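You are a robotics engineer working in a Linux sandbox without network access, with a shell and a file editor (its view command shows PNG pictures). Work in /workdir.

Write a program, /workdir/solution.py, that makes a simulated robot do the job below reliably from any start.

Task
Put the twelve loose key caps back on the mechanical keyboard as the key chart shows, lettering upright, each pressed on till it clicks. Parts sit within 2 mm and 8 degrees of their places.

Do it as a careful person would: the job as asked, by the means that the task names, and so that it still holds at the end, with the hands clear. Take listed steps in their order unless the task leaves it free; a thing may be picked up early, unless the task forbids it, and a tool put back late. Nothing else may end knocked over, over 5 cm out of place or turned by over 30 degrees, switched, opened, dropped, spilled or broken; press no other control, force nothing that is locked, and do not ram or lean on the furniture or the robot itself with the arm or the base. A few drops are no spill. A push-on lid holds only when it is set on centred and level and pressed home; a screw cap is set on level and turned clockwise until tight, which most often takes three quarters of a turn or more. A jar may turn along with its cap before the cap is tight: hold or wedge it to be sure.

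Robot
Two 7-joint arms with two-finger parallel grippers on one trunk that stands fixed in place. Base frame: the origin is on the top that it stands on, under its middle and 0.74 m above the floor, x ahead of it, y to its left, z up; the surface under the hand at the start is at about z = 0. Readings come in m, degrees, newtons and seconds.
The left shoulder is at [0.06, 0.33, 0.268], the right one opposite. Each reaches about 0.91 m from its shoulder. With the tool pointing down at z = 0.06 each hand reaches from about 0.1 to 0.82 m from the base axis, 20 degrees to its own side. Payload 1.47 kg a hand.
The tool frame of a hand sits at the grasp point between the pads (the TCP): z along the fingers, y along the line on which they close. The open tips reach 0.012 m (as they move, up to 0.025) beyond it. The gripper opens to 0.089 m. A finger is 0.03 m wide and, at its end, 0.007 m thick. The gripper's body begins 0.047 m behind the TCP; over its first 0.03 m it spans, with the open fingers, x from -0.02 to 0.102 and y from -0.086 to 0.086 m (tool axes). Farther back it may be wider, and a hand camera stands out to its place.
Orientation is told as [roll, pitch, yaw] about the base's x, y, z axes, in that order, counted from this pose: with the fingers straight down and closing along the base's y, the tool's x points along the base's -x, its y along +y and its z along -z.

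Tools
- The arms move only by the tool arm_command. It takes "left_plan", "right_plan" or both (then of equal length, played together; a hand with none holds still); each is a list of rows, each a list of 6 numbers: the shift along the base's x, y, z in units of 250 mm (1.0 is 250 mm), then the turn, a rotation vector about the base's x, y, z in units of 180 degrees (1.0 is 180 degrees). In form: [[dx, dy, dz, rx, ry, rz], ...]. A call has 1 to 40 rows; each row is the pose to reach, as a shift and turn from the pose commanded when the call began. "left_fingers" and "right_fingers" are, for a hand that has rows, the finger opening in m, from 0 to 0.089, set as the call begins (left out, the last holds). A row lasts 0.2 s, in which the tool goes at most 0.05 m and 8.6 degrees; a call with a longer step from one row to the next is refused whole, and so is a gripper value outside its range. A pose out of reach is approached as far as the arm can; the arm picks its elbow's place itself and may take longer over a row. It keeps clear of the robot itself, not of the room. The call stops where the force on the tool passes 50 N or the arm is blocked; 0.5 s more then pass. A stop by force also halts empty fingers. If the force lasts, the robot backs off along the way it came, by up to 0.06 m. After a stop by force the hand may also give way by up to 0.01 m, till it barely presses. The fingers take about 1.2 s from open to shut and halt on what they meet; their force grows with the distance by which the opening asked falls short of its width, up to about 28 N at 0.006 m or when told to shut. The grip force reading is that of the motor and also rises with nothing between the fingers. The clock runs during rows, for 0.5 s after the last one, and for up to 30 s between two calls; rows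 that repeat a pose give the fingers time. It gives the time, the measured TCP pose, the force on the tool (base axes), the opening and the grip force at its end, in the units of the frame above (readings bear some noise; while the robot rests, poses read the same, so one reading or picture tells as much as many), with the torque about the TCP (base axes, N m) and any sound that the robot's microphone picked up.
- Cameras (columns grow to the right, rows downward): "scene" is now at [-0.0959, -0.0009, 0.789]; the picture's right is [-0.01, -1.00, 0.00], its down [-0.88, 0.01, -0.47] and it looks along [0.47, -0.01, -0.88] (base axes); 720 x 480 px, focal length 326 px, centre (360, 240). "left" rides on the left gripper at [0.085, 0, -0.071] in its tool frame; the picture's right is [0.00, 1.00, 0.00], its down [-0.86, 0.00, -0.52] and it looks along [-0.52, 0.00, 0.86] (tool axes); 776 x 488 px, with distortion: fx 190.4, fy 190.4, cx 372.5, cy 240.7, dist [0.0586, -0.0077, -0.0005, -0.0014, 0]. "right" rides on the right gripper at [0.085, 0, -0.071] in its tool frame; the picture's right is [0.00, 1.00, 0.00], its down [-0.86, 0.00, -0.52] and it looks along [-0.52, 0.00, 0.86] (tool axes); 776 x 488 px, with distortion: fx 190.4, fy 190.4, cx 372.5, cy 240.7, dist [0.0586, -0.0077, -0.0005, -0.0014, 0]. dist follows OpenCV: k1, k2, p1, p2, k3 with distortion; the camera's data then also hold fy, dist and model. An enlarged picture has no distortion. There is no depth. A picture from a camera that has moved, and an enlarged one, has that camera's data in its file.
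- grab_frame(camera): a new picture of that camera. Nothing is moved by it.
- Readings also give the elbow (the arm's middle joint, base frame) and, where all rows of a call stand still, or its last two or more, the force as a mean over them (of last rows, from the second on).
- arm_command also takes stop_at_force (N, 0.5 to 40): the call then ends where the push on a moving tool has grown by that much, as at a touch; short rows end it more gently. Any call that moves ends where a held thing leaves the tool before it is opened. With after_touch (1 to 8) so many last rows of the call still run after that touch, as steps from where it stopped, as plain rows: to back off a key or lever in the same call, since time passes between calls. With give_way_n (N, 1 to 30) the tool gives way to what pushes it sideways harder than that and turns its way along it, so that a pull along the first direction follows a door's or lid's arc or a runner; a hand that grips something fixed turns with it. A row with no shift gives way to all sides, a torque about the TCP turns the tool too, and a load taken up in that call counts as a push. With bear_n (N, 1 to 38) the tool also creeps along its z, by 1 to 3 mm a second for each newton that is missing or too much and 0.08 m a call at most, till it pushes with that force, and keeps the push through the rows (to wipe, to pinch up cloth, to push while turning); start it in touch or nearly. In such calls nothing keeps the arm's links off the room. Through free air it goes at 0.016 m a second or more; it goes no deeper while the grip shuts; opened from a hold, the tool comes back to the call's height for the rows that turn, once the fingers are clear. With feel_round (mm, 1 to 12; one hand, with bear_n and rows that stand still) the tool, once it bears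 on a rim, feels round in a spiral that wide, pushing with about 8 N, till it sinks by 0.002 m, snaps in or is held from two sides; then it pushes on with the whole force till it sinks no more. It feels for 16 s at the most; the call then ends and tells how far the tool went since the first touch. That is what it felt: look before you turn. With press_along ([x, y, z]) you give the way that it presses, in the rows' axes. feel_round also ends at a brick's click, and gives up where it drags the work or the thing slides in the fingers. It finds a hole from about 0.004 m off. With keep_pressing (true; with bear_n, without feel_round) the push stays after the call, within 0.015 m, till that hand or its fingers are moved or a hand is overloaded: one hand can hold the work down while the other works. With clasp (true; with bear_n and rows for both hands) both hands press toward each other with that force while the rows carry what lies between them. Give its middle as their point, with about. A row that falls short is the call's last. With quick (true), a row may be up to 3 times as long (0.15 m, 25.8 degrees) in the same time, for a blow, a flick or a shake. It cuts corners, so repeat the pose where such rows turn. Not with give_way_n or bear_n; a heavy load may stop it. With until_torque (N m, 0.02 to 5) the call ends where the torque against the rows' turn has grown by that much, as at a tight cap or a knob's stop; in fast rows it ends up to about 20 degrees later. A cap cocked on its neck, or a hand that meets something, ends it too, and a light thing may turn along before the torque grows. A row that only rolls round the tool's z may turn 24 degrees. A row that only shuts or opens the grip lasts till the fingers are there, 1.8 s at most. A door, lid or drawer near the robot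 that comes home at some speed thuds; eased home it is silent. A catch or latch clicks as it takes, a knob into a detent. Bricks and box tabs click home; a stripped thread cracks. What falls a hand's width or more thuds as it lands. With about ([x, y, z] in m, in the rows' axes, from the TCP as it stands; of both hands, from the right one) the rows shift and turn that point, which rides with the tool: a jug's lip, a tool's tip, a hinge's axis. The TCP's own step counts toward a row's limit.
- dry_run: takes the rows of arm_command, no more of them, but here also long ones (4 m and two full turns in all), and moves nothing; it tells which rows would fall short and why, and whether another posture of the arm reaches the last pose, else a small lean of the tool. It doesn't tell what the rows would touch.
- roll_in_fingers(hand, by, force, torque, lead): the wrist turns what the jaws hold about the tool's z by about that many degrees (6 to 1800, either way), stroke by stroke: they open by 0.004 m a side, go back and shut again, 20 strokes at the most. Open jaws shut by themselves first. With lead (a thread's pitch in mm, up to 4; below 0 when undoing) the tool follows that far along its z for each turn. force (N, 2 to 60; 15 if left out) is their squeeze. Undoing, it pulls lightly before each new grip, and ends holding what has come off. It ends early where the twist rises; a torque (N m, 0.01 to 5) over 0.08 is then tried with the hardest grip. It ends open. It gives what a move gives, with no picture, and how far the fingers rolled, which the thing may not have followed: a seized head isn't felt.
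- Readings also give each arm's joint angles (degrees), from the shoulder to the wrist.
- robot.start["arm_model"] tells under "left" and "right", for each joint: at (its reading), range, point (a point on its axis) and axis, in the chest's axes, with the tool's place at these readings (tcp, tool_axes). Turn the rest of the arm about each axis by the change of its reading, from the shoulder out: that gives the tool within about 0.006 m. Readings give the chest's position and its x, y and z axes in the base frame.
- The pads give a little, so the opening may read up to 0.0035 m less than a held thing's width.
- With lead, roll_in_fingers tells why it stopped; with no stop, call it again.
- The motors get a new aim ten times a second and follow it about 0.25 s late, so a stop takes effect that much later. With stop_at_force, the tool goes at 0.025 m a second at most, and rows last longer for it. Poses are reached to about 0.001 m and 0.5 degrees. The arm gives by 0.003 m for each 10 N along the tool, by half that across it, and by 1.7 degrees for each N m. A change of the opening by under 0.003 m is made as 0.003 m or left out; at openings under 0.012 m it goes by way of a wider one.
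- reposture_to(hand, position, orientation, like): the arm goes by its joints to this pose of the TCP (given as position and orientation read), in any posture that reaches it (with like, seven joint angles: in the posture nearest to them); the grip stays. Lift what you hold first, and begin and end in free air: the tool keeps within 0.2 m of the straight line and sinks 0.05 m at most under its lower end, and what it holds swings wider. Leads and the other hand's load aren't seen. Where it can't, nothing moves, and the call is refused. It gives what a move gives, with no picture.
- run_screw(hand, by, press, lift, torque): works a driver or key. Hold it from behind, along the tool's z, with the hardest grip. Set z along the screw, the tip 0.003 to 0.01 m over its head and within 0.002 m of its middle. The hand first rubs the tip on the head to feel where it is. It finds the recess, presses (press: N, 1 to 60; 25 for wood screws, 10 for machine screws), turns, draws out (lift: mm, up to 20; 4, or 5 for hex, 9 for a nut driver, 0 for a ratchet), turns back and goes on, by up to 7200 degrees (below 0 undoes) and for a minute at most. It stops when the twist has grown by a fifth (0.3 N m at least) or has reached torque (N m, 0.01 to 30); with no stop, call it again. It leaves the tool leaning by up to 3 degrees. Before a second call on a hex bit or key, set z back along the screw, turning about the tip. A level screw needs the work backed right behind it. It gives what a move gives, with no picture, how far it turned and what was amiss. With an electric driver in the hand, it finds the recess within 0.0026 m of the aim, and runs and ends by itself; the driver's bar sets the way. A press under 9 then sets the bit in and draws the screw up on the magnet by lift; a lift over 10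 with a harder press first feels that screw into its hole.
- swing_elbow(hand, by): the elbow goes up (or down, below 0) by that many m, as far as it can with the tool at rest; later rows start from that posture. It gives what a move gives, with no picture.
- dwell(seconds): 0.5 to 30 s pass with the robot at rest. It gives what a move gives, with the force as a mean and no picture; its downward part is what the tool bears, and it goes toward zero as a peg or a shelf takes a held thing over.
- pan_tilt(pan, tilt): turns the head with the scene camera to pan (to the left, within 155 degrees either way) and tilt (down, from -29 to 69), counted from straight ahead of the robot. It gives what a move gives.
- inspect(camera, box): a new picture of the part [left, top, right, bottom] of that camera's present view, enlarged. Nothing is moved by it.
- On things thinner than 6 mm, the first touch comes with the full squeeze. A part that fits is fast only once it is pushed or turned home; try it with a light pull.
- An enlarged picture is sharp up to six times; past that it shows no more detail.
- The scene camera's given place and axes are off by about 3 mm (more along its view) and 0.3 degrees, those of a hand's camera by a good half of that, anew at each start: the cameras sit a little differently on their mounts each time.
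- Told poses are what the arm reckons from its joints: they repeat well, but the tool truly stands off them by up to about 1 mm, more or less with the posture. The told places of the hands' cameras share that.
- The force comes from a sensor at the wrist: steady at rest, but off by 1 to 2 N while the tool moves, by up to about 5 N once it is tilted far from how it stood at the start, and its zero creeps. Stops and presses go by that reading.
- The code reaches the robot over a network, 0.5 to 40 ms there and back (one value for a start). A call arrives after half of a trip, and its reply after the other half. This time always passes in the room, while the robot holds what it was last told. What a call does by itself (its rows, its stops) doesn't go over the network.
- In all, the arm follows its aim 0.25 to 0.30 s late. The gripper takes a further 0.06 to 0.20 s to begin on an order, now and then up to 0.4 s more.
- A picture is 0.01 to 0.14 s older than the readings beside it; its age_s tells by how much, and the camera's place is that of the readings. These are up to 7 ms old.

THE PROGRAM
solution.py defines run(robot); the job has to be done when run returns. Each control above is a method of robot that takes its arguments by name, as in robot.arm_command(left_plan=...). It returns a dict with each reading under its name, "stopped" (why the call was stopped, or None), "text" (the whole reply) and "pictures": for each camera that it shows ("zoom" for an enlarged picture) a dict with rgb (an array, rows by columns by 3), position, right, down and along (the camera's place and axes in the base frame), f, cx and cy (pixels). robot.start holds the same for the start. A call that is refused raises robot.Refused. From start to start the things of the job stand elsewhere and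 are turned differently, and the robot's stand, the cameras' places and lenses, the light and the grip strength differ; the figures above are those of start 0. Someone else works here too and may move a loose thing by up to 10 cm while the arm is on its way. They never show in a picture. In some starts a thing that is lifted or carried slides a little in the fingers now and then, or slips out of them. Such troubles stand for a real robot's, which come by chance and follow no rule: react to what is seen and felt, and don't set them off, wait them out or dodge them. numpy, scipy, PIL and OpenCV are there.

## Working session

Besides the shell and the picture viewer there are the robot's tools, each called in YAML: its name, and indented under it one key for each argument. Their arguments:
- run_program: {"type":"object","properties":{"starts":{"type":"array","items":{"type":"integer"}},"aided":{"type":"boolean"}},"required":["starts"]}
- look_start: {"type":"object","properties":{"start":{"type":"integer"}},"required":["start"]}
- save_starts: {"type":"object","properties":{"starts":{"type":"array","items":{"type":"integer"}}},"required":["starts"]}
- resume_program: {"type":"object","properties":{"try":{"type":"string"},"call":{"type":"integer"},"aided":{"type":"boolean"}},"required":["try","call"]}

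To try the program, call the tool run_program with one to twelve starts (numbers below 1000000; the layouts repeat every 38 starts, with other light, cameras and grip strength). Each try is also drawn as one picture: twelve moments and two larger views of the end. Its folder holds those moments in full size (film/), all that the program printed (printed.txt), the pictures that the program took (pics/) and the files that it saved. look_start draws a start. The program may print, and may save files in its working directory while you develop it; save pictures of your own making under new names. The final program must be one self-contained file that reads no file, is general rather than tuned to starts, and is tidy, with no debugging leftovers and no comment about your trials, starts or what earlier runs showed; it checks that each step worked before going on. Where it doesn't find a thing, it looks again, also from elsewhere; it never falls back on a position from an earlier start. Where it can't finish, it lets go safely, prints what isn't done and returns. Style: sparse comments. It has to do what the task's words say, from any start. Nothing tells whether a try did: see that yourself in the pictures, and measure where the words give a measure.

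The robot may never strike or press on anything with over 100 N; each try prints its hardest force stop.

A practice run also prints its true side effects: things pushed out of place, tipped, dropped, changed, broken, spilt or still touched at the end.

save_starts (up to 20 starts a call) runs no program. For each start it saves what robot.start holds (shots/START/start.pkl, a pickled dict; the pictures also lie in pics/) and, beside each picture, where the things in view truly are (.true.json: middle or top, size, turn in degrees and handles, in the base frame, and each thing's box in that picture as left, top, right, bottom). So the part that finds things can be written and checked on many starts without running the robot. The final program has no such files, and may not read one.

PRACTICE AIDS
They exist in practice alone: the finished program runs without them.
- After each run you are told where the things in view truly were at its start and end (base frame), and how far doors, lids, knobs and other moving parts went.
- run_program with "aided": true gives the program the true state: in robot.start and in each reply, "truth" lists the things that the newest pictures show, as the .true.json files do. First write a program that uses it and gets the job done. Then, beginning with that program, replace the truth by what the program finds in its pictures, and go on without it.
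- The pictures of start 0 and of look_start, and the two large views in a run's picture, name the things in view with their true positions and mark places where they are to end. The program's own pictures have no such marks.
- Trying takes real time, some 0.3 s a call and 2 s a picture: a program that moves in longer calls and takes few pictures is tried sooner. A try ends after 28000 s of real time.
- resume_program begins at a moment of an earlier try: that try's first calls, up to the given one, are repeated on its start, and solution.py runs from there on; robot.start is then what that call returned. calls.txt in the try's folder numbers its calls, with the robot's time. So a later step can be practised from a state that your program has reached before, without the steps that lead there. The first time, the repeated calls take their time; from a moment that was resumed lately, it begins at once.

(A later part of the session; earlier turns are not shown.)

run_program:
  starts: [152,153,154,155,156,157,158,159,160,161,162,163]

```text
start 152: the program ran to its end; ended at 798 s after 679 calls; force stops 0; side effects: none; picture: runs/053_start152/film.png
truly, at the start (base frame, m): key cap middle [0.181, 0.348, 0.006], turned -142.0 degrees; key cap middle [0.151, 0.257, 0.006], turned -92.0 degrees; key cap middle [0.126, -0.268, 0.006], turned 178.0 degrees; key cap middle [0.033, -0.155, 0.006], turned -111.0 degrees; key cap middle [0.052, -0.219, 0.006], turned 22.0 degrees; key cap middle [0.29, 0.37, 0.006], turned 106.0 degrees; key cap middle [0.124, -0.208, 0.006], turned 115.0 degrees; key cap middle [0.002, 0.161, 0.006], turned -6.0 degrees; key cap middle [-0.054, 0.267, 0.006], turned -69.0 degrees; key cap middle [0.224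, 0.314, 0.006], turned 15.0 degrees; key cap middle [0.284, -0.261, 0.006], turned 7.0 degrees; key cap middle [0.287, 0.03, 0.006], turned -62.0 degrees; key chart middle [0.432, 0.037, 0.089], turned -95.0 degrees; mechanical keyboard middle [0.18, 0.05, 0.018], turned -90.0 degrees; colour ink cartridge middle [0.221, 0.749, 0.11], turned -90.0 degrees
truly, at the end (base frame, m): key cap middle [0.235, 0.176, 0.03], turned -90.0 degrees; key cap middle [0.235, 0.157, 0.03], turned -90.0 degrees; key cap middle [0.235, 0.138, 0.03], turned -90.0 degrees; key cap middle [0.235, 0.119, 0.03], turned -90.0 degrees; key cap middle [0.235, 0.09, 0.03], turned -90.0 degrees; key cap middle [0.235, 0.071, 0.03], turned -90.0 degrees; key cap middle [0.235, 0.052, 0.03], turned -90.0 degrees; key cap middle [0.235, 0.033, 0.03], turned -90.0 degrees; key cap middle [0.235, 0.005, 0.03], turned -90.0 degrees; key cap middle [0.235, -0.014, 0.03], turned -90.0 degrees; key cap middle [0.235, -0.033, 0.03], turned -90.0 degrees; key cap middle [0.235, -0.052, 0.03], turned -90.0 degrees
All twelve caps are on.

start 153: the program ran to its end; ended at 940 s after 830 calls; force stops 0; side effects: none; picture: runs/053_start153/film.png
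truly, at the start (base frame, m): key cap middle [0.161, 0.273, 0.006], turned 32.0 degrees; key cap middle [0.121, 0.103, 0.006], turned -97.0 degrees; key cap middle [0.187, -0.397, 0.006], turned 76.0 degrees; key cap middle [0.226, -0.409, 0.006], turned -118.0 degrees; key cap middle [0.026, -0.172, 0.006], turned 105.0 degrees; key cap middle [0.315, 0.193, 0.006], turned 31.0 degrees; key cap middle [0.192, -0.256, 0.006], turned -97.0 degrees; key cap middle [0.032, 0.174, 0.006], turned -102.0 degrees; key cap middle [0.132, 0.187, 0.006], turned 95.0 degrees; key cap middle [0.244, 0.251, 0.006], turned -67.0 degrees; key cap middle [0.276, -0.452, 0.006], turned 67.0 degrees; key cap middle [0.242, -0.312, 0.006], turned -74.0 degrees; key chart middle [0.43, -0.108, 0.089], turned -85.0 degrees; mechanical keyboard middle [0.23, -0.05, 0.018], turned -90.0 degrees
truly, at the end (base frame, m): key cap middle [0.285, 0.076, 0.03], turned -90.0 degrees; key cap middle [0.285, 0.057, 0.03], turned -90.0 degrees; key cap middle [0.285, 0.038, 0.03], turned -90.0 degrees; key cap middle [0.285, 0.019, 0.03], turned -90.0 degrees; key cap middle [0.285, -0.01, 0.03], turned -90.0 degrees; key cap middle [0.285, -0.029, 0.03], turned -90.0 degrees; key cap middle [0.285, -0.048, 0.03], turned -90.0 degrees; key cap middle [0.285, -0.067, 0.03], turned -90.0 degrees; key cap middle [0.285, -0.095, 0.03], turned -90.0 degrees; key cap middle [0.285, -0.114, 0.03], turned -90.0 degrees; key cap middle [0.285, -0.133, 0.03], turned -90.0 degrees; key cap middle [0.285, -0.152, 0.03], turned -90.0 degrees
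a cap is not where it was
a cap slipped out of the fingers
All twelve caps are on.

start 154: the program ran to its end; ended at 665 s after 564 calls; force stops 0; side effects: none; picture: runs/053_start154/film.png
truly, at the start (base frame, m): key cap middle [0.191, 0.413, 0.006], turned 140.0 degrees; key cap middle [0.33, 0.19, 0.006], turned -114.0 degrees; key cap middle [0.35, -0.295, 0.006], turned -33.0 degrees; key cap middle [0.116, -0.171, 0.006], turned 14.0 degrees; key cap middle [-0.013, -0.183, 0.006], turned -168.0 degrees; key cap middle [0.222, 0.25, 0.006], turned 154.0 degrees; key cap middle [0.162, -0.27, 0.006], turned 128.0 degrees; key cap middle [-0.001, 0.249, 0.006], turned 50.0 degrees; key cap middle [0.289, 0.314, 0.006], turned -72.0 degrees; key cap middle [0.432, 0.174, 0.006], turned -106.0 degrees; key cap middle [0.224, -0.408, 0.006], turned -49.0 degrees; key cap middle [0.368, -0.119, 0.006], turned 20.0 degrees; key chart middle [0.496, -0.075, 0.089], turned -89.0 degrees; mechanical keyboard middle [0.23, 0.0, 0.018], turned -90.0 degrees
truly, at the end (base frame, m): key cap middle [0.284, 0.127, 0.03], turned -90.0 degrees; key cap middle [0.284, 0.107, 0.03], turned -90.0 degrees; key cap middle [0.284, 0.088, 0.03], turned -90.0 degrees; key cap middle [0.284, 0.069, 0.03], turned -90.0 degrees; key cap middle [0.284, 0.041, 0.03], turned -90.0 degrees; key cap middle [0.284, 0.022, 0.03], turned -90.0 degrees; key cap middle [0.284, 0.003, 0.03], turned -90.0 degrees; key cap middle [0.285, -0.016, 0.03], turned -90.0 degrees; key cap middle [0.285, -0.045, 0.03], turned -90.0 degrees; key cap middle [0.285, -0.064, 0.03], turned -90.0 degrees; key cap middle [0.285, -0.083, 0.03], turned -90.0 degrees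; key cap middle [0.285, -0.102, 0.03], turned -90.0 degrees
All twelve caps are on.

start 155: the program ran to its end; ended at 568 s after 528 calls; force stops 0; side effects: none; picture: runs/053_start155/film.png
truly, at the start (base frame, m): key cap middle [0.216, -0.11, 0.006], turned -48.0 degrees; key cap middle [0.218, -0.19, 0.006], turned -115.0 degrees; key cap middle [0.264, -0.699, 0.006], turned -2.0 degrees; key cap middle [0.032, -0.588, 0.006], turned -88.0 degrees; key cap middle [0.235, -0.64, 0.006], turned -39.0 degrees; key cap middle [0.402, -0.086, 0.006], turned -104.0 degrees; key cap middle [0.302, -0.638, 0.006], turned -110.0 degrees; key cap middle [0.129, -0.454, 0.006], turned -159.0 degrees; key cap middle [0.025, -0.186, 0.006], turned -25.0 degrees; key cap middle [0.406, -0.285, 0.006], turned -88.0 degrees; key cap middle [0.312, -0.744, 0.006], turned -103.0 degrees; key cap middle [0.381, -0.589, 0.006], turned 153.0 degrees; key chart middle [0.549, -0.4, 0.089], turned -82.0 degrees; colour ink cartridge middle [0.321, 0.299, 0.11], turned -90.0 degrees; mechanical keyboard middle [0.28, -0.4, 0.018], turned -90.0 degrees
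truly, at the end (base frame, m): key cap middle [0.335, -0.273, 0.03], turned -89.0 degrees; key cap middle [0.335, -0.293, 0.03], turned -90.0 degrees; key cap middle [0.335, -0.312, 0.03], turned -90.0 degrees; key cap middle [0.335, -0.331, 0.03], turned -90.0 degrees; key cap middle [0.335, -0.359, 0.03], turned -90.0 degrees; key cap middle [0.335, -0.378, 0.03], turned -90.0 degrees; key cap middle [0.335, -0.397, 0.03], turned -90.0 degrees; key cap middle [0.335, -0.416, 0.03], turned -90.0 degrees; key cap middle [0.335, -0.445, 0.03], turned -90.0 degrees; key cap middle [0.335, -0.464, 0.03], turned -90.0 degrees; key cap middle [0.335, -0.483, 0.03], turned -90.0 degrees; key cap middle [0.335, -0.502, 0.03], turned -90.0 degrees
All twelve caps are on.

start 156: the program ran to its end; ended at 528 s after 492 calls; force stops 0; side effects: none; picture: runs/053_start156/film.png
truly, at the start (base frame, m): key cap middle [0.218, -0.088, 0.006], turned -46.0 degrees; key cap middle [0.144, -0.135, 0.006], turned -176.0 degrees; key cap middle [0.168, -0.605, 0.006], turned -28.0 degrees; key cap middle [0.24, -0.554, 0.006], turned -28.0 degrees; key cap middle [0.179, -0.456, 0.006], turned 151.0 degrees; key cap middle [0.461, 0.016, 0.006], turned 134.0 degrees; key cap middle [0.191, -0.565, 0.006], turned -99.0 degrees; key cap middle [0.101, -0.128, 0.006], turned -3.0 degrees; key cap middle [0.096, -0.022, 0.006], turned 123.0 degrees; key cap middle [0.348, -0.063, 0.006], turned -92.0 degrees; key cap middle [0.315, -0.631, 0.006], turned -174.0 degrees; key cap middle [0.336, -0.567, 0.006], turned 42.0 degrees; key chart middle [0.499, -0.247, 0.089], turned -101.0 degrees; mechanical keyboard middle [0.28, -0.3, 0.018], turned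 -90.0 degrees
truly, at the end (base frame, m): key cap middle [0.335, -0.174, 0.03], turned -90.0 degrees; key cap middle [0.335, -0.193, 0.03], turned -90.0 degrees; key cap middle [0.335, -0.212, 0.03], turned -90.0 degrees; key cap middle [0.335, -0.231, 0.03], turned -90.0 degrees; key cap middle [0.335, -0.26, 0.03], turned -90.0 degrees; key cap middle [0.335, -0.279, 0.03], turned -90.0 degrees; key cap middle [0.335, -0.298, 0.03], turned -90.0 degrees; key cap middle [0.335, -0.317, 0.03], turned -90.0 degrees; key cap middle [0.335, -0.346, 0.03], turned -90.0 degrees; key cap middle [0.335, -0.365, 0.03], turned -90.0 degrees; key cap middle [0.335, -0.384, 0.03], turned -90.0 degrees; key cap middle [0.335, -0.403, 0.03], turned -90.0 degrees
All twelve caps are on.

start 157: the program ran to its end; ended at 740 s after 651 calls; force stops 0; side effects: none; picture: runs/053_start157/film.png
truly, at the start (base frame, m): key cap middle [0.235, 0.353, 0.006], turned -172.0 degrees; key cap middle [0.168, 0.29, 0.006], turned 165.0 degrees; key cap middle [0.263, -0.256, 0.006], turned -90.0 degrees; key cap middle [0.02, -0.227, 0.006], turned 100.0 degrees; key cap middle [0.031, -0.087, 0.006], turned -98.0 degrees; key cap middle [0.403, 0.301, 0.006], turned 43.0 degrees; key cap middle [0.322, -0.04, 0.006], turned -109.0 degrees; key cap middle [-0.009, 0.245, 0.006], turned 7.0 degrees; key cap middle [0.04, 0.255, 0.006], turned 96.0 degrees; key cap middle [0.329, 0.157, 0.006], turned 169.0 degrees; key cap middle [0.143, -0.282, 0.006], turned -145.0 degrees; key cap middle [0.28, -0.115, 0.006], turned -141.0 degrees; key chart middle [0.44, 0.043, 0.089], turned -88.0 degrees; mechanical keyboard middle [0.18, 0.05, 0.018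], turned -90.0 degrees
truly, at the end (base frame, m): key cap middle [0.234, 0.177, 0.03], turned -90.0 degrees; key cap middle [0.234, 0.157, 0.03], turned -90.0 degrees; key cap middle [0.234, 0.138, 0.03], turned -90.0 degrees; key cap middle [0.234, 0.119, 0.03], turned -90.0 degrees; key cap middle [0.234, 0.091, 0.03], turned -90.0 degrees; key cap middle [0.234, 0.072, 0.03], turned -90.0 degrees; key cap middle [0.235, 0.053, 0.03], turned -90.0 degrees; key cap middle [0.235, 0.034, 0.03], turned -90.0 degrees; key cap middle [0.235, 0.005, 0.03], turned -90.0 degrees; key cap middle [0.235, -0.014, 0.03], turned -90.0 degrees; key cap middle [0.235, -0.033, 0.03], turned -90.0 degrees; key cap middle [0.235, -0.052, 0.03], turned -90.0 degrees
the right hand cannot go on from there
All twelve caps are on.

start 158: the program ran to its end; ended at 647 s after 587 calls; force stops 0; side effects: none; picture: runs/053_start158/film.png
truly, at the start (base frame, m): key cap middle [0.4, -0.039, 0.006], turned -72.0 degrees; key cap middle [0.387, -0.276, 0.006], turned -144.0 degrees; key cap middle [0.292, -0.707, 0.006], turned -94.0 degrees; key cap middle [0.151, -0.644, 0.006], turned -151.0 degrees; key cap middle [0.165, -0.4, 0.006], turned -133.0 degrees; key cap middle [0.353, -0.051, 0.006], turned 66.0 degrees; key cap middle [0.282, -0.666, 0.006], turned 145.0 degrees; key cap middle [0.136, -0.203, 0.006], turned 115.0 degrees; key cap middle [0.13, -0.12, 0.006], turned 13.0 degrees; key cap middle [0.387, -0.232, 0.006], turned 180.0 degrees; key cap middle [0.425, -0.774, 0.006], turned 50.0 degrees; key cap middle [0.409, -0.517, 0.006], turned 107.0 degrees; key chart middle [0.526, -0.278, 0.089], turned -85.0 degrees;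 colour ink cartridge middle [0.321, 0.299, 0.11], turned -90.0 degrees; inkjet printer middle [0.34, 0.31, 0.063], turned -90.0 degrees; clogged print head middle [0.316, 0.31, 0.095], turned -90.0 degrees
truly, at the end (base frame, m): key cap middle [0.335, -0.274, 0.03], turned -90.0 degrees; key cap middle [0.335, -0.293, 0.03], turned -90.0 degrees; key cap middle [0.335, -0.312, 0.03], turned -90.0 degrees; key cap middle [0.335, -0.331, 0.03], turned -90.0 degrees; key cap middle [0.335, -0.36, 0.03], turned -90.0 degrees; key cap middle [0.335, -0.379, 0.03], turned -90.0 degrees; key cap middle [0.335, -0.398, 0.03], turned -90.0 degrees; key cap middle [0.335, -0.417, 0.03], turned -90.0 degrees; key cap middle [0.335, -0.445, 0.03], turned -90.0 degrees; key cap middle [0.335, -0.464, 0.03], turned -90.0 degrees; key cap middle [0.335, -0.483, 0.03], turned -90.0 degrees; key cap middle [0.335, -0.502, 0.03], turned -90.0 degrees
a cap slipped out of the fingers
All twelve caps are on.

start 159: the program ran to its end; ended at 779 s after 687 calls; force stops 0; side effects: none; picture: runs/053_start159/film.png
truly, at the start (base frame, m): key cap middle [0.271, 0.399, 0.006], turned -38.0 degrees; key cap middle [0.294, 0.26, 0.006], turned 72.0 degrees; key cap middle [0.343, -0.233, 0.006], turned 75.0 degrees; key cap middle [0.011, -0.219, 0.006], turned -77.0 degrees; key cap middle [0.121, -0.096, 0.006], turned 54.0 degrees; key cap middle [0.472, 0.285, 0.006], turned -179.0 degrees; key cap middle [0.066, -0.197, 0.006], turned -11.0 degrees; key cap middle [0.182, 0.277, 0.006], turned 103.0 degrees; key cap middle [0.019, 0.237, 0.006], turned 4.0 degrees; key cap middle [0.413, 0.291, 0.006], turned -53.0 degrees; key cap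 middle [0.336, -0.167, 0.006], turned -141.0 degrees; key cap middle [0.166, -0.188, 0.006], turned -70.0 degrees; key chart middle [0.482, 0.028, 0.089], turned -92.0 degrees; mechanical keyboard middle [0.23, 0.05, 0.018], turned -90.0 degrees
truly, at the end (base frame, m): key cap middle [0.285, 0.176, 0.03], turned -90.0 degrees; key cap middle [0.285, 0.157, 0.03], turned -90.0 degrees; key cap middle [0.285, 0.138, 0.03], turned -90.0 degrees; key cap middle [0.285, 0.119, 0.03], turned -90.0 degrees; key cap middle [0.285, 0.091, 0.03], turned -90.0 degrees; key cap middle [0.285, 0.072, 0.03], turned -90.0 degrees; key cap middle [0.285, 0.052, 0.03], turned -90.0 degrees; key cap middle [0.285, 0.033, 0.03], turned -90.0 degrees; key cap middle [0.285, 0.005, 0.03], turned -90.0 degrees; key cap middle [0.285, -0.014, 0.03], turned -91.0 degrees; key cap middle [0.285, -0.033, 0.03], turned -90.0 degrees; key cap middle [0.285, -0.052, 0.03], turned -90.0 degrees
All twelve caps are on.

start 160: the program ran to its end; ended at 627 s after 575 calls; force stops 0; side effects: none; picture: runs/053_start160/film.png
truly, at the start (base frame, m): key cap middle [0.184, 0.305, 0.006], turned -109.0 degrees; key cap middle [0.332, 0.27, 0.006], turned 51.0 degrees; key cap middle [0.192, -0.316, 0.006], turned -157.0 degrees; key cap middle [0.139, -0.171, 0.006], turned 129.0 degrees; key cap middle [-0.041, -0.064, 0.006], turned 140.0 degrees; key cap middle [0.287, 0.431, 0.006], turned 146.0 degrees; key cap middle [0.161, -0.215, 0.006], turned -128.0 degrees; key cap middle [0.016, 0.084, 0.006], turned -118.0 degrees; key cap middle [0.187, 0.373, 0.006], turned 71.0 degrees; key cap middle [0.342, 0.208, 0.006], turned 105.0 degrees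; key cap middle [0.295, -0.194, 0.006], turned -160.0 degrees; key cap middle [0.319, -0.261, 0.006], turned 166.0 degrees; key chart middle [0.457, 0.126, 0.089], turned -91.0 degrees; mechanical keyboard middle [0.23, 0.05, 0.018], turned -90.0 degrees
truly, at the end (base frame, m): key cap middle [0.285, 0.177, 0.03], turned -90.0 degrees; key cap middle [0.285, 0.158, 0.03], turned -90.0 degrees; key cap middle [0.285, 0.139, 0.03], turned -90.0 degrees; key cap middle [0.285, 0.12, 0.03], turned -90.0 degrees; key cap middle [0.285, 0.091, 0.03], turned -89.0 degrees; key cap middle [0.285, 0.072, 0.03], turned -90.0 degrees; key cap middle [0.285, 0.053, 0.03], turned -90.0 degrees; key cap middle [0.285, 0.034, 0.03], turned -90.0 degrees; key cap middle [0.285, 0.005, 0.03], turned -90.0 degrees; key cap middle [0.285, -0.014, 0.03], turned -90.0 degrees; key cap middle [0.285, -0.033, 0.03], turned -90.0 degrees; key cap middle [0.285, -0.052, 0.03], turned -89.0 degrees
All twelve caps are on.

start 161: the program ran to its end; ended at 629 s after 617 calls; force stops 0; side effects: none; picture: runs/053_start161/film.png
truly, at the start (base frame, m): key cap middle [0.199, -0.032, 0.006], turned 132.0 degrees; key cap middle [0.372, -0.108, 0.006], turned -95.0 degrees; key cap middle [0.219, -0.626, 0.006], turned 106.0 degrees; key cap middle [0.305, -0.777, 0.006], turned -58.0 degrees; key cap middle [0.097, -0.632, 0.006], turned 31.0 degrees; key cap middle [0.277, -0.041, 0.006], turned -87.0 degrees; key cap middle [0.381, -0.584, 0.006], turned -52.0 degrees; key cap middle [0.181, -0.339, 0.006], turned -91.0 degrees; key cap middle [0.21, -0.154, 0.006], turned -130.0 degrees; key cap middle [0.384, -0.343, 0.006], turned -90.0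 degrees; key cap middle [0.331, -0.608, 0.006], turned 8.0 degrees; key cap middle [0.401, -0.694, 0.006], turned 163.0 degrees; colour ink cartridge middle [0.321, 0.299, 0.11], turned -90.0 degrees
truly, at the end (base frame, m): key cap middle [0.334, -0.273, 0.03], turned -90.0 degrees; key cap middle [0.334, -0.292, 0.03], turned -90.0 degrees; key cap middle [0.334, -0.312, 0.03], turned -90.0 degrees; key cap middle [0.334, -0.331, 0.03], turned -90.0 degrees; key cap middle [0.334, -0.359, 0.03], turned -90.0 degrees; key cap middle [0.334, -0.378, 0.03], turned -90.0 degrees; key cap middle [0.335, -0.397, 0.03], turned -89.0 degrees; key cap middle [0.335, -0.416, 0.03], turned -90.0 degrees; key cap middle [0.335, -0.445, 0.03], turned -90.0 degrees; key cap middle [0.335, -0.464, 0.03], turned -90.0 degrees; key cap middle [0.335, -0.483, 0.03], turned -90.0 degrees; key cap middle [0.335, -0.502, 0.03], turned -90.0 degrees
a cap slipped out of the fingers
stopped in row 6 (right hand): the force on the tool changed by as much as was asked; the commanded pose now lies on the row's line, as far along as the tool got
All twelve caps are on.

start 162: the program ran to its end; ended at 660 s after 621 calls; force stops 0; side effects: none; picture: runs/053_start162/film.png
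truly, at the start (base frame, m): key cap middle [0.312, 0.355, 0.006], turned -53.0 degrees; key cap middle [0.214, 0.298, 0.006], turned -179.0 degrees; key cap middle [0.15, -0.167, 0.006], turned -113.0 degrees; key cap middle [0.096, -0.217, 0.006], turned 51.0 degrees; key cap middle [0.08, -0.055, 0.006], turned 61.0 degrees; key cap middle [0.171, 0.381, 0.006], turned 135.0 degrees; key cap middle [0.332, -0.099, 0.006], turned -96.0 degrees; key cap middle [0.066, 0.159, 0.006], turned 38.0 degrees; key cap middle [0.334, 0.171, 0.006], turned -92.0 degrees; key cap middle [0.187, -0.216, 0.006], turned 71.0 degrees; key cap middle [0.369, 0.033, 0.006], turned 66.0 degrees; key chart middle [0.498, 0.11, 0.089], turned -98.0 degrees; mechanical keyboard middle [0.23, 0.05, 0.018], turned -90.0 degrees
truly, at the end (base frame, m): key cap middle [0.284, 0.178, 0.03], turned -90.0 degrees; key cap middle [0.284, 0.158, 0.03], turned -90.0 degrees; key cap middle [0.284, 0.139, 0.03], turned -90.0 degrees; key cap middle [0.284, 0.12, 0.03], turned -90.0 degrees; key cap middle [0.285, 0.092, 0.03], turned -90.0 degrees; key cap middle [0.285, 0.073, 0.03], turned -90.0 degrees; key cap middle [0.285, 0.054, 0.03], turned -90.0 degrees; key cap middle [0.285, 0.035, 0.03], turned -90.0 degrees; key cap middle [0.285, 0.006, 0.03], turned -90.0 degrees; key cap middle [0.285, -0.013, 0.03], turned -90.0 degrees; key cap middle [0.285, -0.032, 0.03], turned -90.0 degrees; key cap middle [0.285, -0.051, 0.03], turned -90.0 degrees
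no cap is between the fingers
a cap is not where it was
All twelve caps are on.

start 163: the program ran to its end; ended at 569 s after 522 calls; force stops 0; side effects: none; picture: runs/053_start163/film.png
truly, at the start (base frame, m): key cap middle [0.321, -0.079, 0.006], turned 26.0 degrees; key cap middle [0.36, -0.162, 0.006], turned -130.0 degrees; key cap middle [0.24, -0.661, 0.006], turned -154.0 degrees; key cap middle [0.11, -0.724, 0.006], turned 13.0 degrees; key cap middle [0.181, -0.449, 0.006], turned -35.0 degrees; key cap middle [0.412, -0.116, 0.006], turned -31.0 degrees; key cap middle [0.172, -0.588, 0.006], turned 85.0 degrees; key cap middle [0.149, -0.287, 0.006], turned -99.0 degrees; key cap middle [0.208, -0.104, 0.006], turned 71.0 degrees; key cap middle [0.408, -0.237, 0.006], turned 164.0 degrees; key cap middle [0.355, -0.669, 0.006], turned -94.0 degrees; key cap middle [0.383, -0.46, 0.006], turned -110.0 degrees; colour ink cartridge middle [0.321, 0.299, 0.11], turned -90.0 degrees; black ink cartridge middle [0.321, 0.326, 0.11], turned -90.0 degrees; clogged print head middle [0.316, 0.31, 0.095], turned -90.0 degrees; inkjet printer middle [0.34, 0.31, 0.063], turned -90.0 degrees
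truly, at the end (base frame, m): key cap middle [0.335, -0.274, 0.03], turned -90.0 degrees; key cap middle [0.335, -0.293, 0.03], turned -90.0 degrees; key cap middle [0.335, -0.312, 0.03], turned -90.0 degrees; key cap middle [0.335, -0.331, 0.03], turned -89.0 degrees; key cap middle [0.335, -0.359, 0.03], turned -89.0 degrees; key cap middle [0.335, -0.378, 0.03], turned -90.0 degrees; key cap middle [0.335, -0.397, 0.03], turned -90.0 degrees; key cap middle [0.335, -0.417, 0.03], turned -90.0 degrees; key cap middle [0.335, -0.445, 0.03], turned -90.0 degrees; key cap middle [0.335, -0.464, 0.03], turned -90.0 degrees; key cap middle [0.335, -0.483, 0.03], turned -89.0 degrees; key cap middle [0.335, -0.502, 0.03], turned -89.0 degrees
All twelve caps are on.
```

View /workdir/runs/053_start161/film.png

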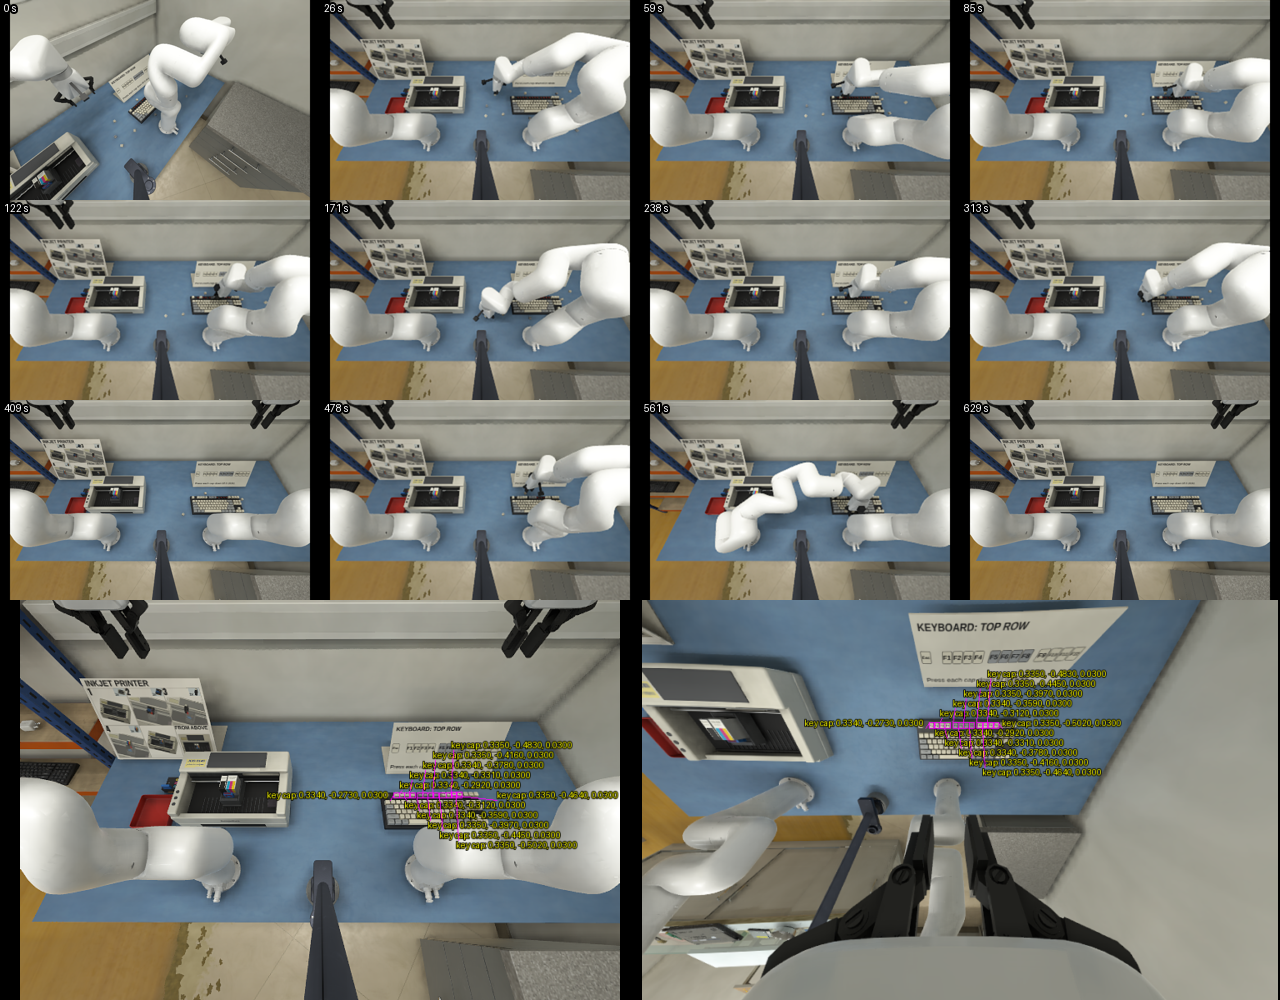

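run_program:
  starts: [164,165,166,167,168,169,170,171,172,173,174,175]

```text
start 164: the program ran to its end; ended at 846 s after 722 calls; force stops 0; side effects: none; picture: runs/054_start164/film.png
truly, at the start (base frame, m): key cap middle [0.355, 0.291, 0.006], turned 114.0 degrees; key cap middle [0.309, 0.185, 0.006], turned -86.0 degrees; key cap middle [0.22, -0.471, 0.006], turned 170.0 degrees; key cap middle [0.17, -0.303, 0.006], turned -2.0 degrees; key cap middle [0.105, -0.255, 0.006], turned 58.0 degrees; key cap middle [0.43, 0.188, 0.006], turned 123.0 degrees; key cap middle [0.231, -0.302, 0.006], turned -135.0 degrees; key cap middle [0.113, -0.092, 0.006], turned -161.0 degrees; key cap middle [-0.032, 0.274, 0.006], turned -86.0 degrees; key cap middle [0.288, 0.235, 0.006], turned -146.0 degrees; key cap middle [0.313, -0.364, 0.006], turned -25.0 degrees; key cap middle [0.281, -0.308, 0.006], turned 147.0 degrees; key chart middle [0.475, -0.125, 0.089], turned -96.0 degrees; mechanical keyboard middle [0.23, -0.05, 0.018], turned -90.0 degrees
truly, at the end (base frame, m): key cap middle [0.284, 0.077, 0.03], turned -90.0 degrees; key cap middle [0.284, 0.058, 0.03], turned -90.0 degrees; key cap middle [0.284, 0.039, 0.03], turned -90.0 degrees; key cap middle [0.284, 0.019, 0.03], turned -90.0 degrees; key cap middle [0.284, -0.009, 0.03], turned -90.0 degrees; key cap middle [0.284, -0.028, 0.03], turned -90.0 degrees; key cap middle [0.284, -0.047, 0.03], turned -90.0 degrees; key cap middle [0.284, -0.066, 0.03], turned -90.0 degrees; key cap middle [0.285, -0.095, 0.03], turned -90.0 degrees; key cap middle [0.285, -0.114, 0.03], turned -90.0 degrees; key cap middle [0.285, -0.133, 0.03], turned -90.0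 degrees; key cap middle [0.285, -0.152, 0.03], turned -89.0 degrees
no cap is between the fingers
the left hand cannot go on from there
the left hand cannot go on from there
the right arm finds no way
All twelve caps are on.

start 165: the program ran to its end; ended at 545 s after 519 calls; force stops 0; side effects: none; picture: runs/054_start165/film.png
truly, at the start (base frame, m): key cap middle [0.275, -0.038, 0.006], turned 36.0 degrees; key cap middle [0.308, -0.126, 0.006], turned -93.0 degrees; key cap middle [0.216, -0.755, 0.006], turned 32.0 degrees; key cap middle [0.125, -0.625, 0.006], turned 50.0 degrees; key cap middle [0.084, -0.446, 0.006], turned -93.0 degrees; key cap middle [0.365, -0.044, 0.006], turned -3.0 degrees; key cap middle [0.341, -0.65, 0.006], turned -79.0 degrees; key cap middle [0.178, -0.219, 0.006], turned -19.0 degrees; key cap middle [0.148, -0.039, 0.006], turned -129.0 degrees; key cap middle [0.404, -0.22, 0.006], turned 21.0 degrees; key cap middle [0.441, -0.685, 0.006], turned 29.0 degrees; key cap middle [0.39, -0.301, 0.006], turned -113.0 degrees; colour ink cartridge middle [0.321, 0.299, 0.11], turned -90.0 degrees; key chart middle [0.542, -0.359, 0.089], turned -98.0 degrees
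truly, at the end (base frame, m): key cap middle [0.335, -0.274, 0.03], turned -90.0 degrees; key cap middle [0.335, -0.293, 0.03], turned -90.0 degrees; key cap middle [0.335, -0.312, 0.03], turned -90.0 degrees; key cap middle [0.335, -0.331, 0.03], turned -90.0 degrees; key cap middle [0.335, -0.359, 0.03], turned -90.0 degrees; key cap middle [0.334, -0.379, 0.03], turned -90.0 degrees; key cap middle [0.334, -0.398, 0.03], turned -90.0 degrees; key cap middle [0.334, -0.417, 0.03], turned -90.0 degrees; key cap middle [0.334, -0.445, 0.03], turned -90.0 degrees; key cap middle [0.334, -0.464, 0.03], turned -90.0 degrees; key cap middle [0.334, -0.483, 0.03], turned -90.0 degrees; key cap middle [0.334, -0.502, 0.03], turned -90.0 degrees
All twelve caps are on.

start 166: the program ran to its end; ended at 589 s after 532 calls; force stops 0; side effects: none; picture: runs/054_start166/film.png
truly, at the start (base frame, m): key cap middle [0.234, -0.015, 0.006], turned -58.0 degrees; key cap middle [0.251, -0.152, 0.006], turned 109.0 degrees; key cap middle [0.158, -0.752, 0.006], turned -50.0 degrees; key cap middle [0.123, -0.61, 0.006], turned 7.0 degrees; key cap middle [0.141, -0.566, 0.006], turned -25.0 degrees; key cap middle [0.425, -0.22, 0.006], turned 108.0 degrees; key cap middle [0.397, -0.589, 0.006], turned 78.0 degrees; key cap middle [0.172, -0.485, 0.006], turned -53.0 degrees; key cap middle [0.013, -0.208, 0.006], turned 57.0 degrees; key cap middle [0.398, -0.348, 0.006], turned 66.0 degrees; key cap middle [0.476, -0.649, 0.006], turned 171.0 degrees; key cap middle [0.257, -0.622, 0.006], turned -37.0 degrees; key chart middle [0.535, -0.3, 0.089], turned -91.0 degrees; colour ink cartridge middle [0.321, 0.299, 0.11], turned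 -90.0 degrees; inkjet printer middle [0.34, 0.31, 0.063], turned -90.0 degrees; clogged print head middle [0.316, 0.31, 0.095], turned -90.0 degrees
truly, at the end (base frame, m): key cap middle [0.335, -0.275, 0.03], turned -90.0 degrees; key cap middle [0.335, -0.294, 0.03], turned -90.0 degrees; key cap middle [0.335, -0.313, 0.03], turned -90.0 degrees; key cap middle [0.335, -0.332, 0.03], turned -90.0 degrees; key cap middle [0.335, -0.36, 0.03], turned -90.0 degrees; key cap middle [0.335, -0.38, 0.03], turned -90.0 degrees; key cap middle [0.335, -0.399, 0.03], turned -90.0 degrees; key cap middle [0.335, -0.418, 0.03], turned -91.0 degrees; key cap middle [0.334, -0.446, 0.03], turned -90.0 degrees; key cap middle [0.334, -0.465, 0.03], turned -90.0 degrees; key cap middle [0.334, -0.484, 0.03], turned -90.0 degrees; key cap middle [0.334, -0.503, 0.03], turned -90.0 degrees
All twelve caps are on.

start 167: the program ran to its end; ended at 480 s after 482 calls; force stops 0; side effects: none; picture: runs/054_start167/film.png
truly, at the start (base frame, m): key cap middle [0.218, 0.117, 0.006], turned 33.0 degrees; key cap middle [0.225, -0.089, 0.006], turned -6.0 degrees; key cap middle [0.242, -0.59, 0.006], turned -109.0 degrees; key cap middle [0.054, -0.597, 0.006], turned -177.0 degrees; key cap middle [0.107, -0.419, 0.006], turned 14.0 degrees; key cap middle [0.365, 0.056, 0.006], turned 108.0 degrees; key cap middle [0.396, -0.445, 0.006], turned -38.0 degrees; key cap middle [0.173, -0.128, 0.006], turned 66.0 degrees; key cap middle [0.352, -0.067, 0.006], turned -112.0 degrees; key cap middle [0.389, -0.157, 0.006], turned -31.0 degrees; key cap middle [0.308, -0.542, 0.006], turned -52.0 degrees; key cap middle [0.5, -0.487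, 0.006], turned -69.0 degrees; key chart middle [0.538, -0.207, 0.089], turned -87.0 degrees; mechanical keyboard middle [0.28, -0.3, 0.018], turned -90.0 degrees
truly, at the end (base frame, m): key cap middle [0.334, -0.174, 0.03], turned -90.0 degrees; key cap middle [0.334, -0.193, 0.03], turned -90.0 degrees; key cap middle [0.334, -0.212, 0.03], turned -90.0 degrees; key cap middle [0.334, -0.231, 0.03], turned -90.0 degrees; key cap middle [0.334, -0.259, 0.03], turned -90.0 degrees; key cap middle [0.334, -0.278, 0.03], turned -90.0 degrees; key cap middle [0.334, -0.298, 0.03], turned -90.0 degrees; key cap middle [0.334, -0.317, 0.03], turned -90.0 degrees; key cap middle [0.334, -0.345, 0.03], turned -90.0 degrees; key cap middle [0.334, -0.364, 0.03], turned -90.0 degrees; key cap middle [0.334, -0.383, 0.03], turned -90.0 degrees; key cap middle [0.334, -0.402, 0.03], turned -89.0 degrees
All twelve caps are on.

start 168: the program ran to its end; ended at 604 s after 556 calls; force stops 1, the hardest at 50 N; side effects: none; picture: runs/054_start168/film.png
truly, at the start (base frame, m): key cap middle [0.165, -0.076, 0.006], turned 159.0 degrees; key cap middle [0.388, -0.214, 0.006], turned 37.0 degrees; key cap middle [0.471, -0.66, 0.006], turned 118.0 degrees; key cap middle [0.161, -0.61, 0.006], turned 119.0 degrees; key cap middle [0.17, -0.416, 0.006], turned -105.0 degrees; key cap middle [0.292, -0.188, 0.006], turned -164.0 degrees; key cap middle [0.31, -0.629, 0.006], turned 1.0 degrees; key cap middle [0.195, -0.168, 0.006], turned -150.0 degrees; key cap middle [0.119, -0.106, 0.006], turned 80.0 degrees; key cap middle [0.379, -0.113, 0.006], turned 67.0 degrees; key cap middle [0.363, -0.623, 0.006], turned -169.0 degrees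; key cap middle [0.411, -0.536, 0.006], turned -77.0 degrees; colour ink cartridge middle [0.321, 0.299, 0.11], turned -90.0 degrees; key chart middle [0.538, -0.41, 0.089], turned -97.0 degrees; black ink cartridge middle [0.321, 0.326, 0.11], turned -90.0 degrees; clogged print head middle [0.316, 0.31, 0.095], turned -90.0 degrees
truly, at the end (base frame, m): key cap middle [0.334, -0.274, 0.03], turned -90.0 degrees; key cap middle [0.334, -0.293, 0.03], turned -89.0 degrees; key cap middle [0.334, -0.312, 0.03], turned -90.0 degrees; key cap middle [0.334, -0.331, 0.03], turned -90.0 degrees; key cap middle [0.334, -0.359, 0.03], turned -90.0 degrees; key cap middle [0.334, -0.378, 0.03], turned -90.0 degrees; key cap middle [0.334, -0.397, 0.03], turned -90.0 degrees; key cap middle [0.334, -0.417, 0.03], turned -90.0 degrees; key cap middle [0.334, -0.445, 0.03], turned -90.0 degrees; key cap middle [0.334, -0.464, 0.03], turned -90.0 degrees; key cap middle [0.334, -0.483, 0.03], turned -90.0 degrees; key cap middle [0.334, -0.502, 0.03], turned -89.0 degrees
a cap is not where it was
All twelve caps are on.

start 169: the program ran to its end; ended at 486 s after 476 calls; force stops 0; side effects: none; picture: runs/054_start169/film.png
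truly, at the start (base frame, m): key cap middle [0.407, -0.075, 0.006], turned -38.0 degrees; key cap middle [0.398, -0.183, 0.006], turned -104.0 degrees; key cap middle [0.333, -0.762, 0.006], turned -139.0 degrees; key cap middle [0.077, -0.715, 0.006], turned -29.0 degrees; key cap middle [0.176, -0.393, 0.006], turned -146.0 degrees; key cap middle [0.304, -0.134, 0.006], turned -160.0 degrees; key cap middle [0.168, -0.636, 0.006], turned -153.0 degrees; key cap middle [0.138, -0.114, 0.006], turned -171.0 degrees; key cap middle [0.202, -0.05, 0.006], turned 174.0 degrees; key cap middle [0.382, -0.299, 0.006], turned -161.0 degrees; key cap middle [0.322, -0.679, 0.006], turned -116.0 degrees; key cap middle [0.385, -0.566, 0.006], turned -161.0 degrees; colour ink cartridge middle [0.321, 0.299, 0.11], turned -90.0 degrees; black ink cartridge middle [0.321, 0.326, 0.11], turned -90.0 degrees; clogged print head middle [0.316, 0.31, 0.095], turned -90.0 degrees; inkjet printer middle [0.34, 0.31, 0.063], turned -90.0 degrees
truly, at the end (base frame, m): key cap middle [0.334, -0.273, 0.03], turned -90.0 degrees; key cap middle [0.334, -0.292, 0.03], turned -90.0 degrees; key cap middle [0.334, -0.311, 0.03], turned -90.0 degrees; key cap middle [0.334, -0.33, 0.03], turned -90.0 degrees; key cap middle [0.334, -0.359, 0.03], turned -90.0 degrees; key cap middle [0.334, -0.378, 0.03], turned -90.0 degrees; key cap middle [0.334, -0.397, 0.03], turned -89.0 degrees; key cap middle [0.334, -0.416, 0.03], turned -90.0 degrees; key cap middle [0.334, -0.445, 0.03], turned -90.0 degrees; key cap middle [0.334, -0.464, 0.03], turned -90.0 degrees; key cap middle [0.334, -0.483, 0.03], turned -90.0 degrees; key cap middle [0.334, -0.502, 0.03], turned -90.0 degrees
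All twelve caps are on.

start 170: the program ran to its end; ended at 644 s after 607 calls; force stops 0; side effects: none; picture: runs/054_start170/film.png
truly, at the start (base frame, m): key cap middle [0.257, 0.351, 0.006], turned -8.0 degrees; key cap middle [0.342, 0.285, 0.006], turned 105.0 degrees; key cap middle [0.071, -0.195, 0.006], turned 164.0 degrees; key cap middle [0.248, -0.284, 0.006], turned 97.0 degrees; key cap middle [0.114, 0.0, 0.006], turned 78.0 degrees; key cap middle [0.366, 0.347, 0.006], turned 28.0 degrees; key cap middle [0.327, -0.184, 0.006], turned 69.0 degrees; key cap middle [0.06, 0.184, 0.006], turned -6.0 degrees; key cap middle [0.107, 0.234, 0.006], turned -175.0 degrees; key cap middle [0.363, 0.134, 0.006], turned -23.0 degrees; key cap middle [0.378, -0.195, 0.006], turned -61.0 degrees; key cap middle [0.36, 0.032, 0.006], turned 95.0 degrees; key chart middle [0.494, 0.094, 0.089], turned -85.0 degrees; mechanical keyboard middle [0.23, 0.05, 0.018], turned -90.0 degrees
truly, at the end (base frame, m): key cap middle [0.284, 0.176, 0.03], turned -90.0 degrees; key cap middle [0.284, 0.157, 0.03], turned -89.0 degrees; key cap middle [0.284, 0.138, 0.03], turned -91.0 degrees; key cap middle [0.284, 0.119, 0.03], turned -90.0 degrees; key cap middle [0.284, 0.091, 0.03], turned -90.0 degrees; key cap middle [0.284, 0.072, 0.03], turned -90.0 degrees; key cap middle [0.284, 0.053, 0.03], turned -90.0 degrees; key cap middle [0.285, 0.034, 0.03], turned -90.0 degrees; key cap middle [0.285, 0.005, 0.03], turned -90.0 degrees; key cap middle [0.285, -0.014, 0.03], turned -90.0 degrees; key cap middle [0.285, -0.033, 0.03], turned -90.0 degrees; key cap middle [0.285, -0.052, 0.03], turned -90.0 degrees
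a cap is not where it was
All twelve caps are on.

start 171: the program ran to its end; ended at 497 s after 468 calls; force stops 0; side effects: none; picture: runs/054_start171/film.png
truly, at the start (base frame, m): key cap middle [0.231, 0.026, 0.006], turned 176.0 degrees; key cap middle [0.238, -0.024, 0.006], turned 145.0 degrees; key cap middle [0.369, -0.65, 0.006], turned -49.0 degrees; key cap middle [0.111, -0.601, 0.006], turned -111.0 degrees; key cap middle [0.142, -0.234, 0.006], turned 149.0 degrees; key cap middle [0.374, -0.007, 0.006], turned 136.0 degrees; key cap middle [0.255, -0.564, 0.006], turned -102.0 degrees; key cap middle [0.226, -0.082, 0.006], turned -111.0 degrees; key cap middle [0.167, 0.012, 0.006], turned -110.0 degrees; key cap middle [0.402, -0.387, 0.006], turned 34.0 degrees; key cap middle [0.398, -0.514, 0.006], turned -6.0 degrees; key chart middle [0.529, -0.236, 0.089], turned -87.0 degrees; mechanical keyboard middle [0.28, -0.3, 0.018], turned -90.0 degrees
truly, at the end (base frame, m): key cap middle [0.335, -0.174, 0.03], turned -90.0 degrees; key cap middle [0.335, -0.193, 0.03], turned -90.0 degrees; key cap middle [0.335, -0.212, 0.03], turned -90.0 degrees; key cap middle [0.335, -0.231, 0.03], turned -90.0 degrees; key cap middle [0.335, -0.26, 0.03], turned -90.0 degrees; key cap middle [0.335, -0.279, 0.03], turned -90.0 degrees; key cap middle [0.335, -0.298, 0.03], turned -90.0 degrees; key cap middle [0.335, -0.317, 0.03], turned -90.0 degrees; key cap middle [0.335, -0.345, 0.03], turned -90.0 degrees; key cap middle [0.334, -0.364, 0.03], turned -90.0 degrees; key cap middle [0.334, -0.383, 0.03], turned -90.0 degrees; key cap middle [0.334, -0.402, 0.03], turned -90.0 degrees
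All twelve caps are on.

start 172: the program ran to its end; ended at 594 s after 551 calls; force stops 0; side effects: none; picture: runs/054_start172/film.png
truly, at the start (base frame, m): key cap middle [0.427, -0.057, 0.006], turned 16.0 degrees; key cap middle [0.169, -0.178, 0.006], turned -131.0 degrees; key cap middle [0.157, -0.634, 0.006], turned -42.0 degrees; key cap middle [0.305, -0.688, 0.006], turned 119.0 degrees; key cap middle [0.157, -0.432, 0.006], turned 53.0 degrees; key cap middle [0.408, 0.022, 0.006], turned 63.0 degrees; key cap middle [0.251, -0.526, 0.006], turned -132.0 degrees; key cap middle [0.078, -0.136, 0.006], turned -22.0 degrees; key cap middle [0.224, 0.027, 0.006], turned -77.0 degrees; key cap middle [0.339, -0.058, 0.006], turned 117.0 degrees; key cap middle [0.194, -0.533, 0.006], turned 146.0 degrees; key cap middle [0.422, -0.544, 0.006], turned 103.0 degrees; key chart middle [0.549, -0.362, 0.089], turned -96.0 degrees; mechanical keyboard middle [0.28, -0.3, 0.018], turned -90.0 degrees
truly, at the end (base frame, m): key cap middle [0.334, -0.173, 0.03], turned -90.0 degrees; key cap middle [0.334, -0.192, 0.03], turned -90.0 degrees; key cap middle [0.334, -0.211, 0.03], turned -90.0 degrees; key cap middle [0.334, -0.231, 0.03], turned -90.0 degrees; key cap middle [0.334, -0.259, 0.03], turned -89.0 degrees; key cap middle [0.334, -0.278, 0.03], turned -90.0 degrees; key cap middle [0.334, -0.297, 0.03], turned -90.0 degrees; key cap middle [0.335, -0.316, 0.03], turned -90.0 degrees; key cap middle [0.335, -0.345, 0.03], turned -90.0 degrees; key cap middle [0.335, -0.364, 0.03], turned -90.0 degrees; key cap middle [0.335, -0.383, 0.03], turned -90.0 degrees; key cap middle [0.335, -0.402, 0.03], turned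 -89.0 degrees
All twelve caps are on.

start 173: the program ran to its end; ended at 509 s after 489 calls; force stops 0; side effects: none; picture: runs/054_start173/film.png
truly, at the start (base frame, m): key cap middle [0.195, -0.104, 0.006], turned -123.0 degrees; key cap middle [0.295, -0.089, 0.006], turned -33.0 degrees; key cap middle [0.13, -0.575, 0.006], turned 120.0 degrees; key cap middle [0.117, -0.666, 0.006], turned -83.0 degrees; key cap middle [0.008, -0.432, 0.006], turned 89.0 degrees; key cap middle [0.293, 0.018, 0.006], turned 160.0 degrees; key cap middle [0.195, -0.568, 0.006], turned -38.0 degrees; key cap middle [0.243, -0.063, 0.006], turned 17.0 degrees; key cap middle [0.093, 0.048, 0.006], turned -8.0 degrees; key cap middle [0.341, -0.369, 0.006], turned 7.0 degrees; key cap middle [0.272, -0.653, 0.006], turned -32.0 degrees; key cap middle [0.333, -0.478, 0.006], turned 154.0 degrees; key chart middle [0.5, -0.263, 0.089], turned -102.0 degrees; mechanical keyboard middle [0.23, -0.35, 0.018], turned -90.0 degrees; colour ink cartridge middle [0.271, 0.349, 0.11], turned -90.0 degrees
truly, at the end (base frame, m): key cap middle [0.285, -0.224, 0.03], turned -90.0 degrees; key cap middle [0.285, -0.243, 0.03], turned -90.0 degrees; key cap middle [0.285, -0.262, 0.03], turned -90.0 degrees; key cap middle [0.285, -0.281, 0.03], turned -90.0 degrees; key cap middle [0.285, -0.31, 0.03], turned -90.0 degrees; key cap middle [0.285, -0.329, 0.03], turned -90.0 degrees; key cap middle [0.285, -0.348, 0.03], turned -90.0 degrees; key cap middle [0.285, -0.367, 0.03], turned -90.0 degrees; key cap middle [0.285, -0.396, 0.03], turned -91.0 degrees; key cap middle [0.285, -0.415, 0.03], turned -90.0 degrees; key cap middle [0.285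, -0.434, 0.03], turned -90.0 degrees; key cap middle [0.285, -0.453, 0.03], turned -90.0 degrees
All twelve caps are on.

start 174: the program ran to its end; ended at 597 s after 558 calls; force stops 0; side effects: none; picture: runs/054_start174/film.png
truly, at the start (base frame, m): key cap middle [0.292, -0.038, 0.006], turned 178.0 degrees; key cap middle [0.363, -0.044, 0.006], turned 147.0 degrees; key cap middle [0.236, -0.642, 0.006], turned 28.0 degrees; key cap middle [0.08, -0.565, 0.006], turned 41.0 degrees; key cap middle [0.217, -0.52, 0.006], turned 75.0 degrees; key cap middle [0.305, 0.038, 0.006], turned -24.0 degrees; key cap middle [0.329, -0.567, 0.006], turned -136.0 degrees; key cap middle [0.16, -0.281, 0.006], turned 15.0 degrees; key cap middle [0.383, -0.167, 0.006], turned 100.0 degrees; key cap middle [0.374, -0.643, 0.006], turned 74.0 degrees; key cap middle [0.391, -0.317, 0.006], turned 64.0 degrees; key chart middle [0.511, -0.368, 0.089], turned -94.0 degrees; mechanical keyboard middle [0.28, -0.3, 0.018], turned -90.0 degrees
truly, at the end (base frame, m): key cap middle [0.333, -0.172, 0.03], turned -90.0 degrees; key cap middle [0.333, -0.191, 0.03], turned -89.0 degrees; key cap middle [0.333, -0.21, 0.03], turned -90.0 degrees; key cap middle [0.333, -0.229, 0.03], turned -90.0 degrees; key cap middle [0.333, -0.258, 0.03], turned -90.0 degrees; key cap middle [0.333, -0.277, 0.03], turned -89.0 degrees; key cap middle [0.334, -0.296, 0.03], turned -89.0 degrees; key cap middle [0.334, -0.315, 0.03], turned -89.0 degrees; key cap middle [0.334, -0.344, 0.03], turned -90.0 degrees; key cap middle [0.334, -0.363, 0.03], turned -89.0 degrees; key cap middle [0.334, -0.382, 0.03], turned -90.0 degrees; key cap middle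 [0.334, -0.401, 0.03], turned -89.0 degrees
All twelve caps are on.

start 175: the program ran to its end; ended at 607 s after 558 calls; force stops 0; side effects: none; picture: runs/054_start175/film.png
truly, at the start (base frame, m): key cap middle [0.15, 0.261, 0.006], turned -145.0 degrees; key cap middle [0.36, 0.115, 0.006], turned -87.0 degrees; key cap middle [0.268, -0.262, 0.006], turned -9.0 degrees; key cap middle [0.189, -0.373, 0.006], turned -76.0 degrees; key cap middle [-0.013, -0.138, 0.006], turned 23.0 degrees; key cap middle [0.361, 0.223, 0.006], turned -82.0 degrees; key cap middle [0.31, -0.344, 0.006], turned -49.0 degrees; key cap middle [0.112, -0.014, 0.006], turned 104.0 degrees; key cap middle [0.125, 0.208, 0.006], turned 179.0 degrees; key cap middle [0.353, 0.02, 0.006], turned 40.0 degrees; key cap middle [0.366, -0.215, 0.006], turned 99.0 degrees; key chart middle [0.473, -0.038, 0.089], turned -88.0 degrees; mechanical keyboard middle [0.23, -0.05, 0.018], turned -90.0 degrees
truly, at the end (base frame, m): key cap middle [0.285, 0.077, 0.03], turned -90.0 degrees; key cap middle [0.285, 0.058, 0.03], turned -89.0 degrees; key cap middle [0.285, 0.039, 0.03], turned -90.0 degrees; key cap middle [0.285, 0.02, 0.03], turned -90.0 degrees; key cap middle [0.285, -0.008, 0.03], turned -90.0 degrees; key cap middle [0.285, -0.028, 0.03], turned -90.0 degrees; key cap middle [0.285, -0.047, 0.03], turned -90.0 degrees; key cap middle [0.285, -0.066, 0.03], turned -90.0 degrees; key cap middle [0.285, -0.094, 0.03], turned -90.0 degrees; key cap middle [0.285, -0.113, 0.03], turned -90.0 degrees; key cap middle [0.285, -0.132, 0.03], turned -90.0 degrees; key cap middle [0.285, -0.151, 0.03], turned -89.0 degrees
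All twelve caps are on.
```

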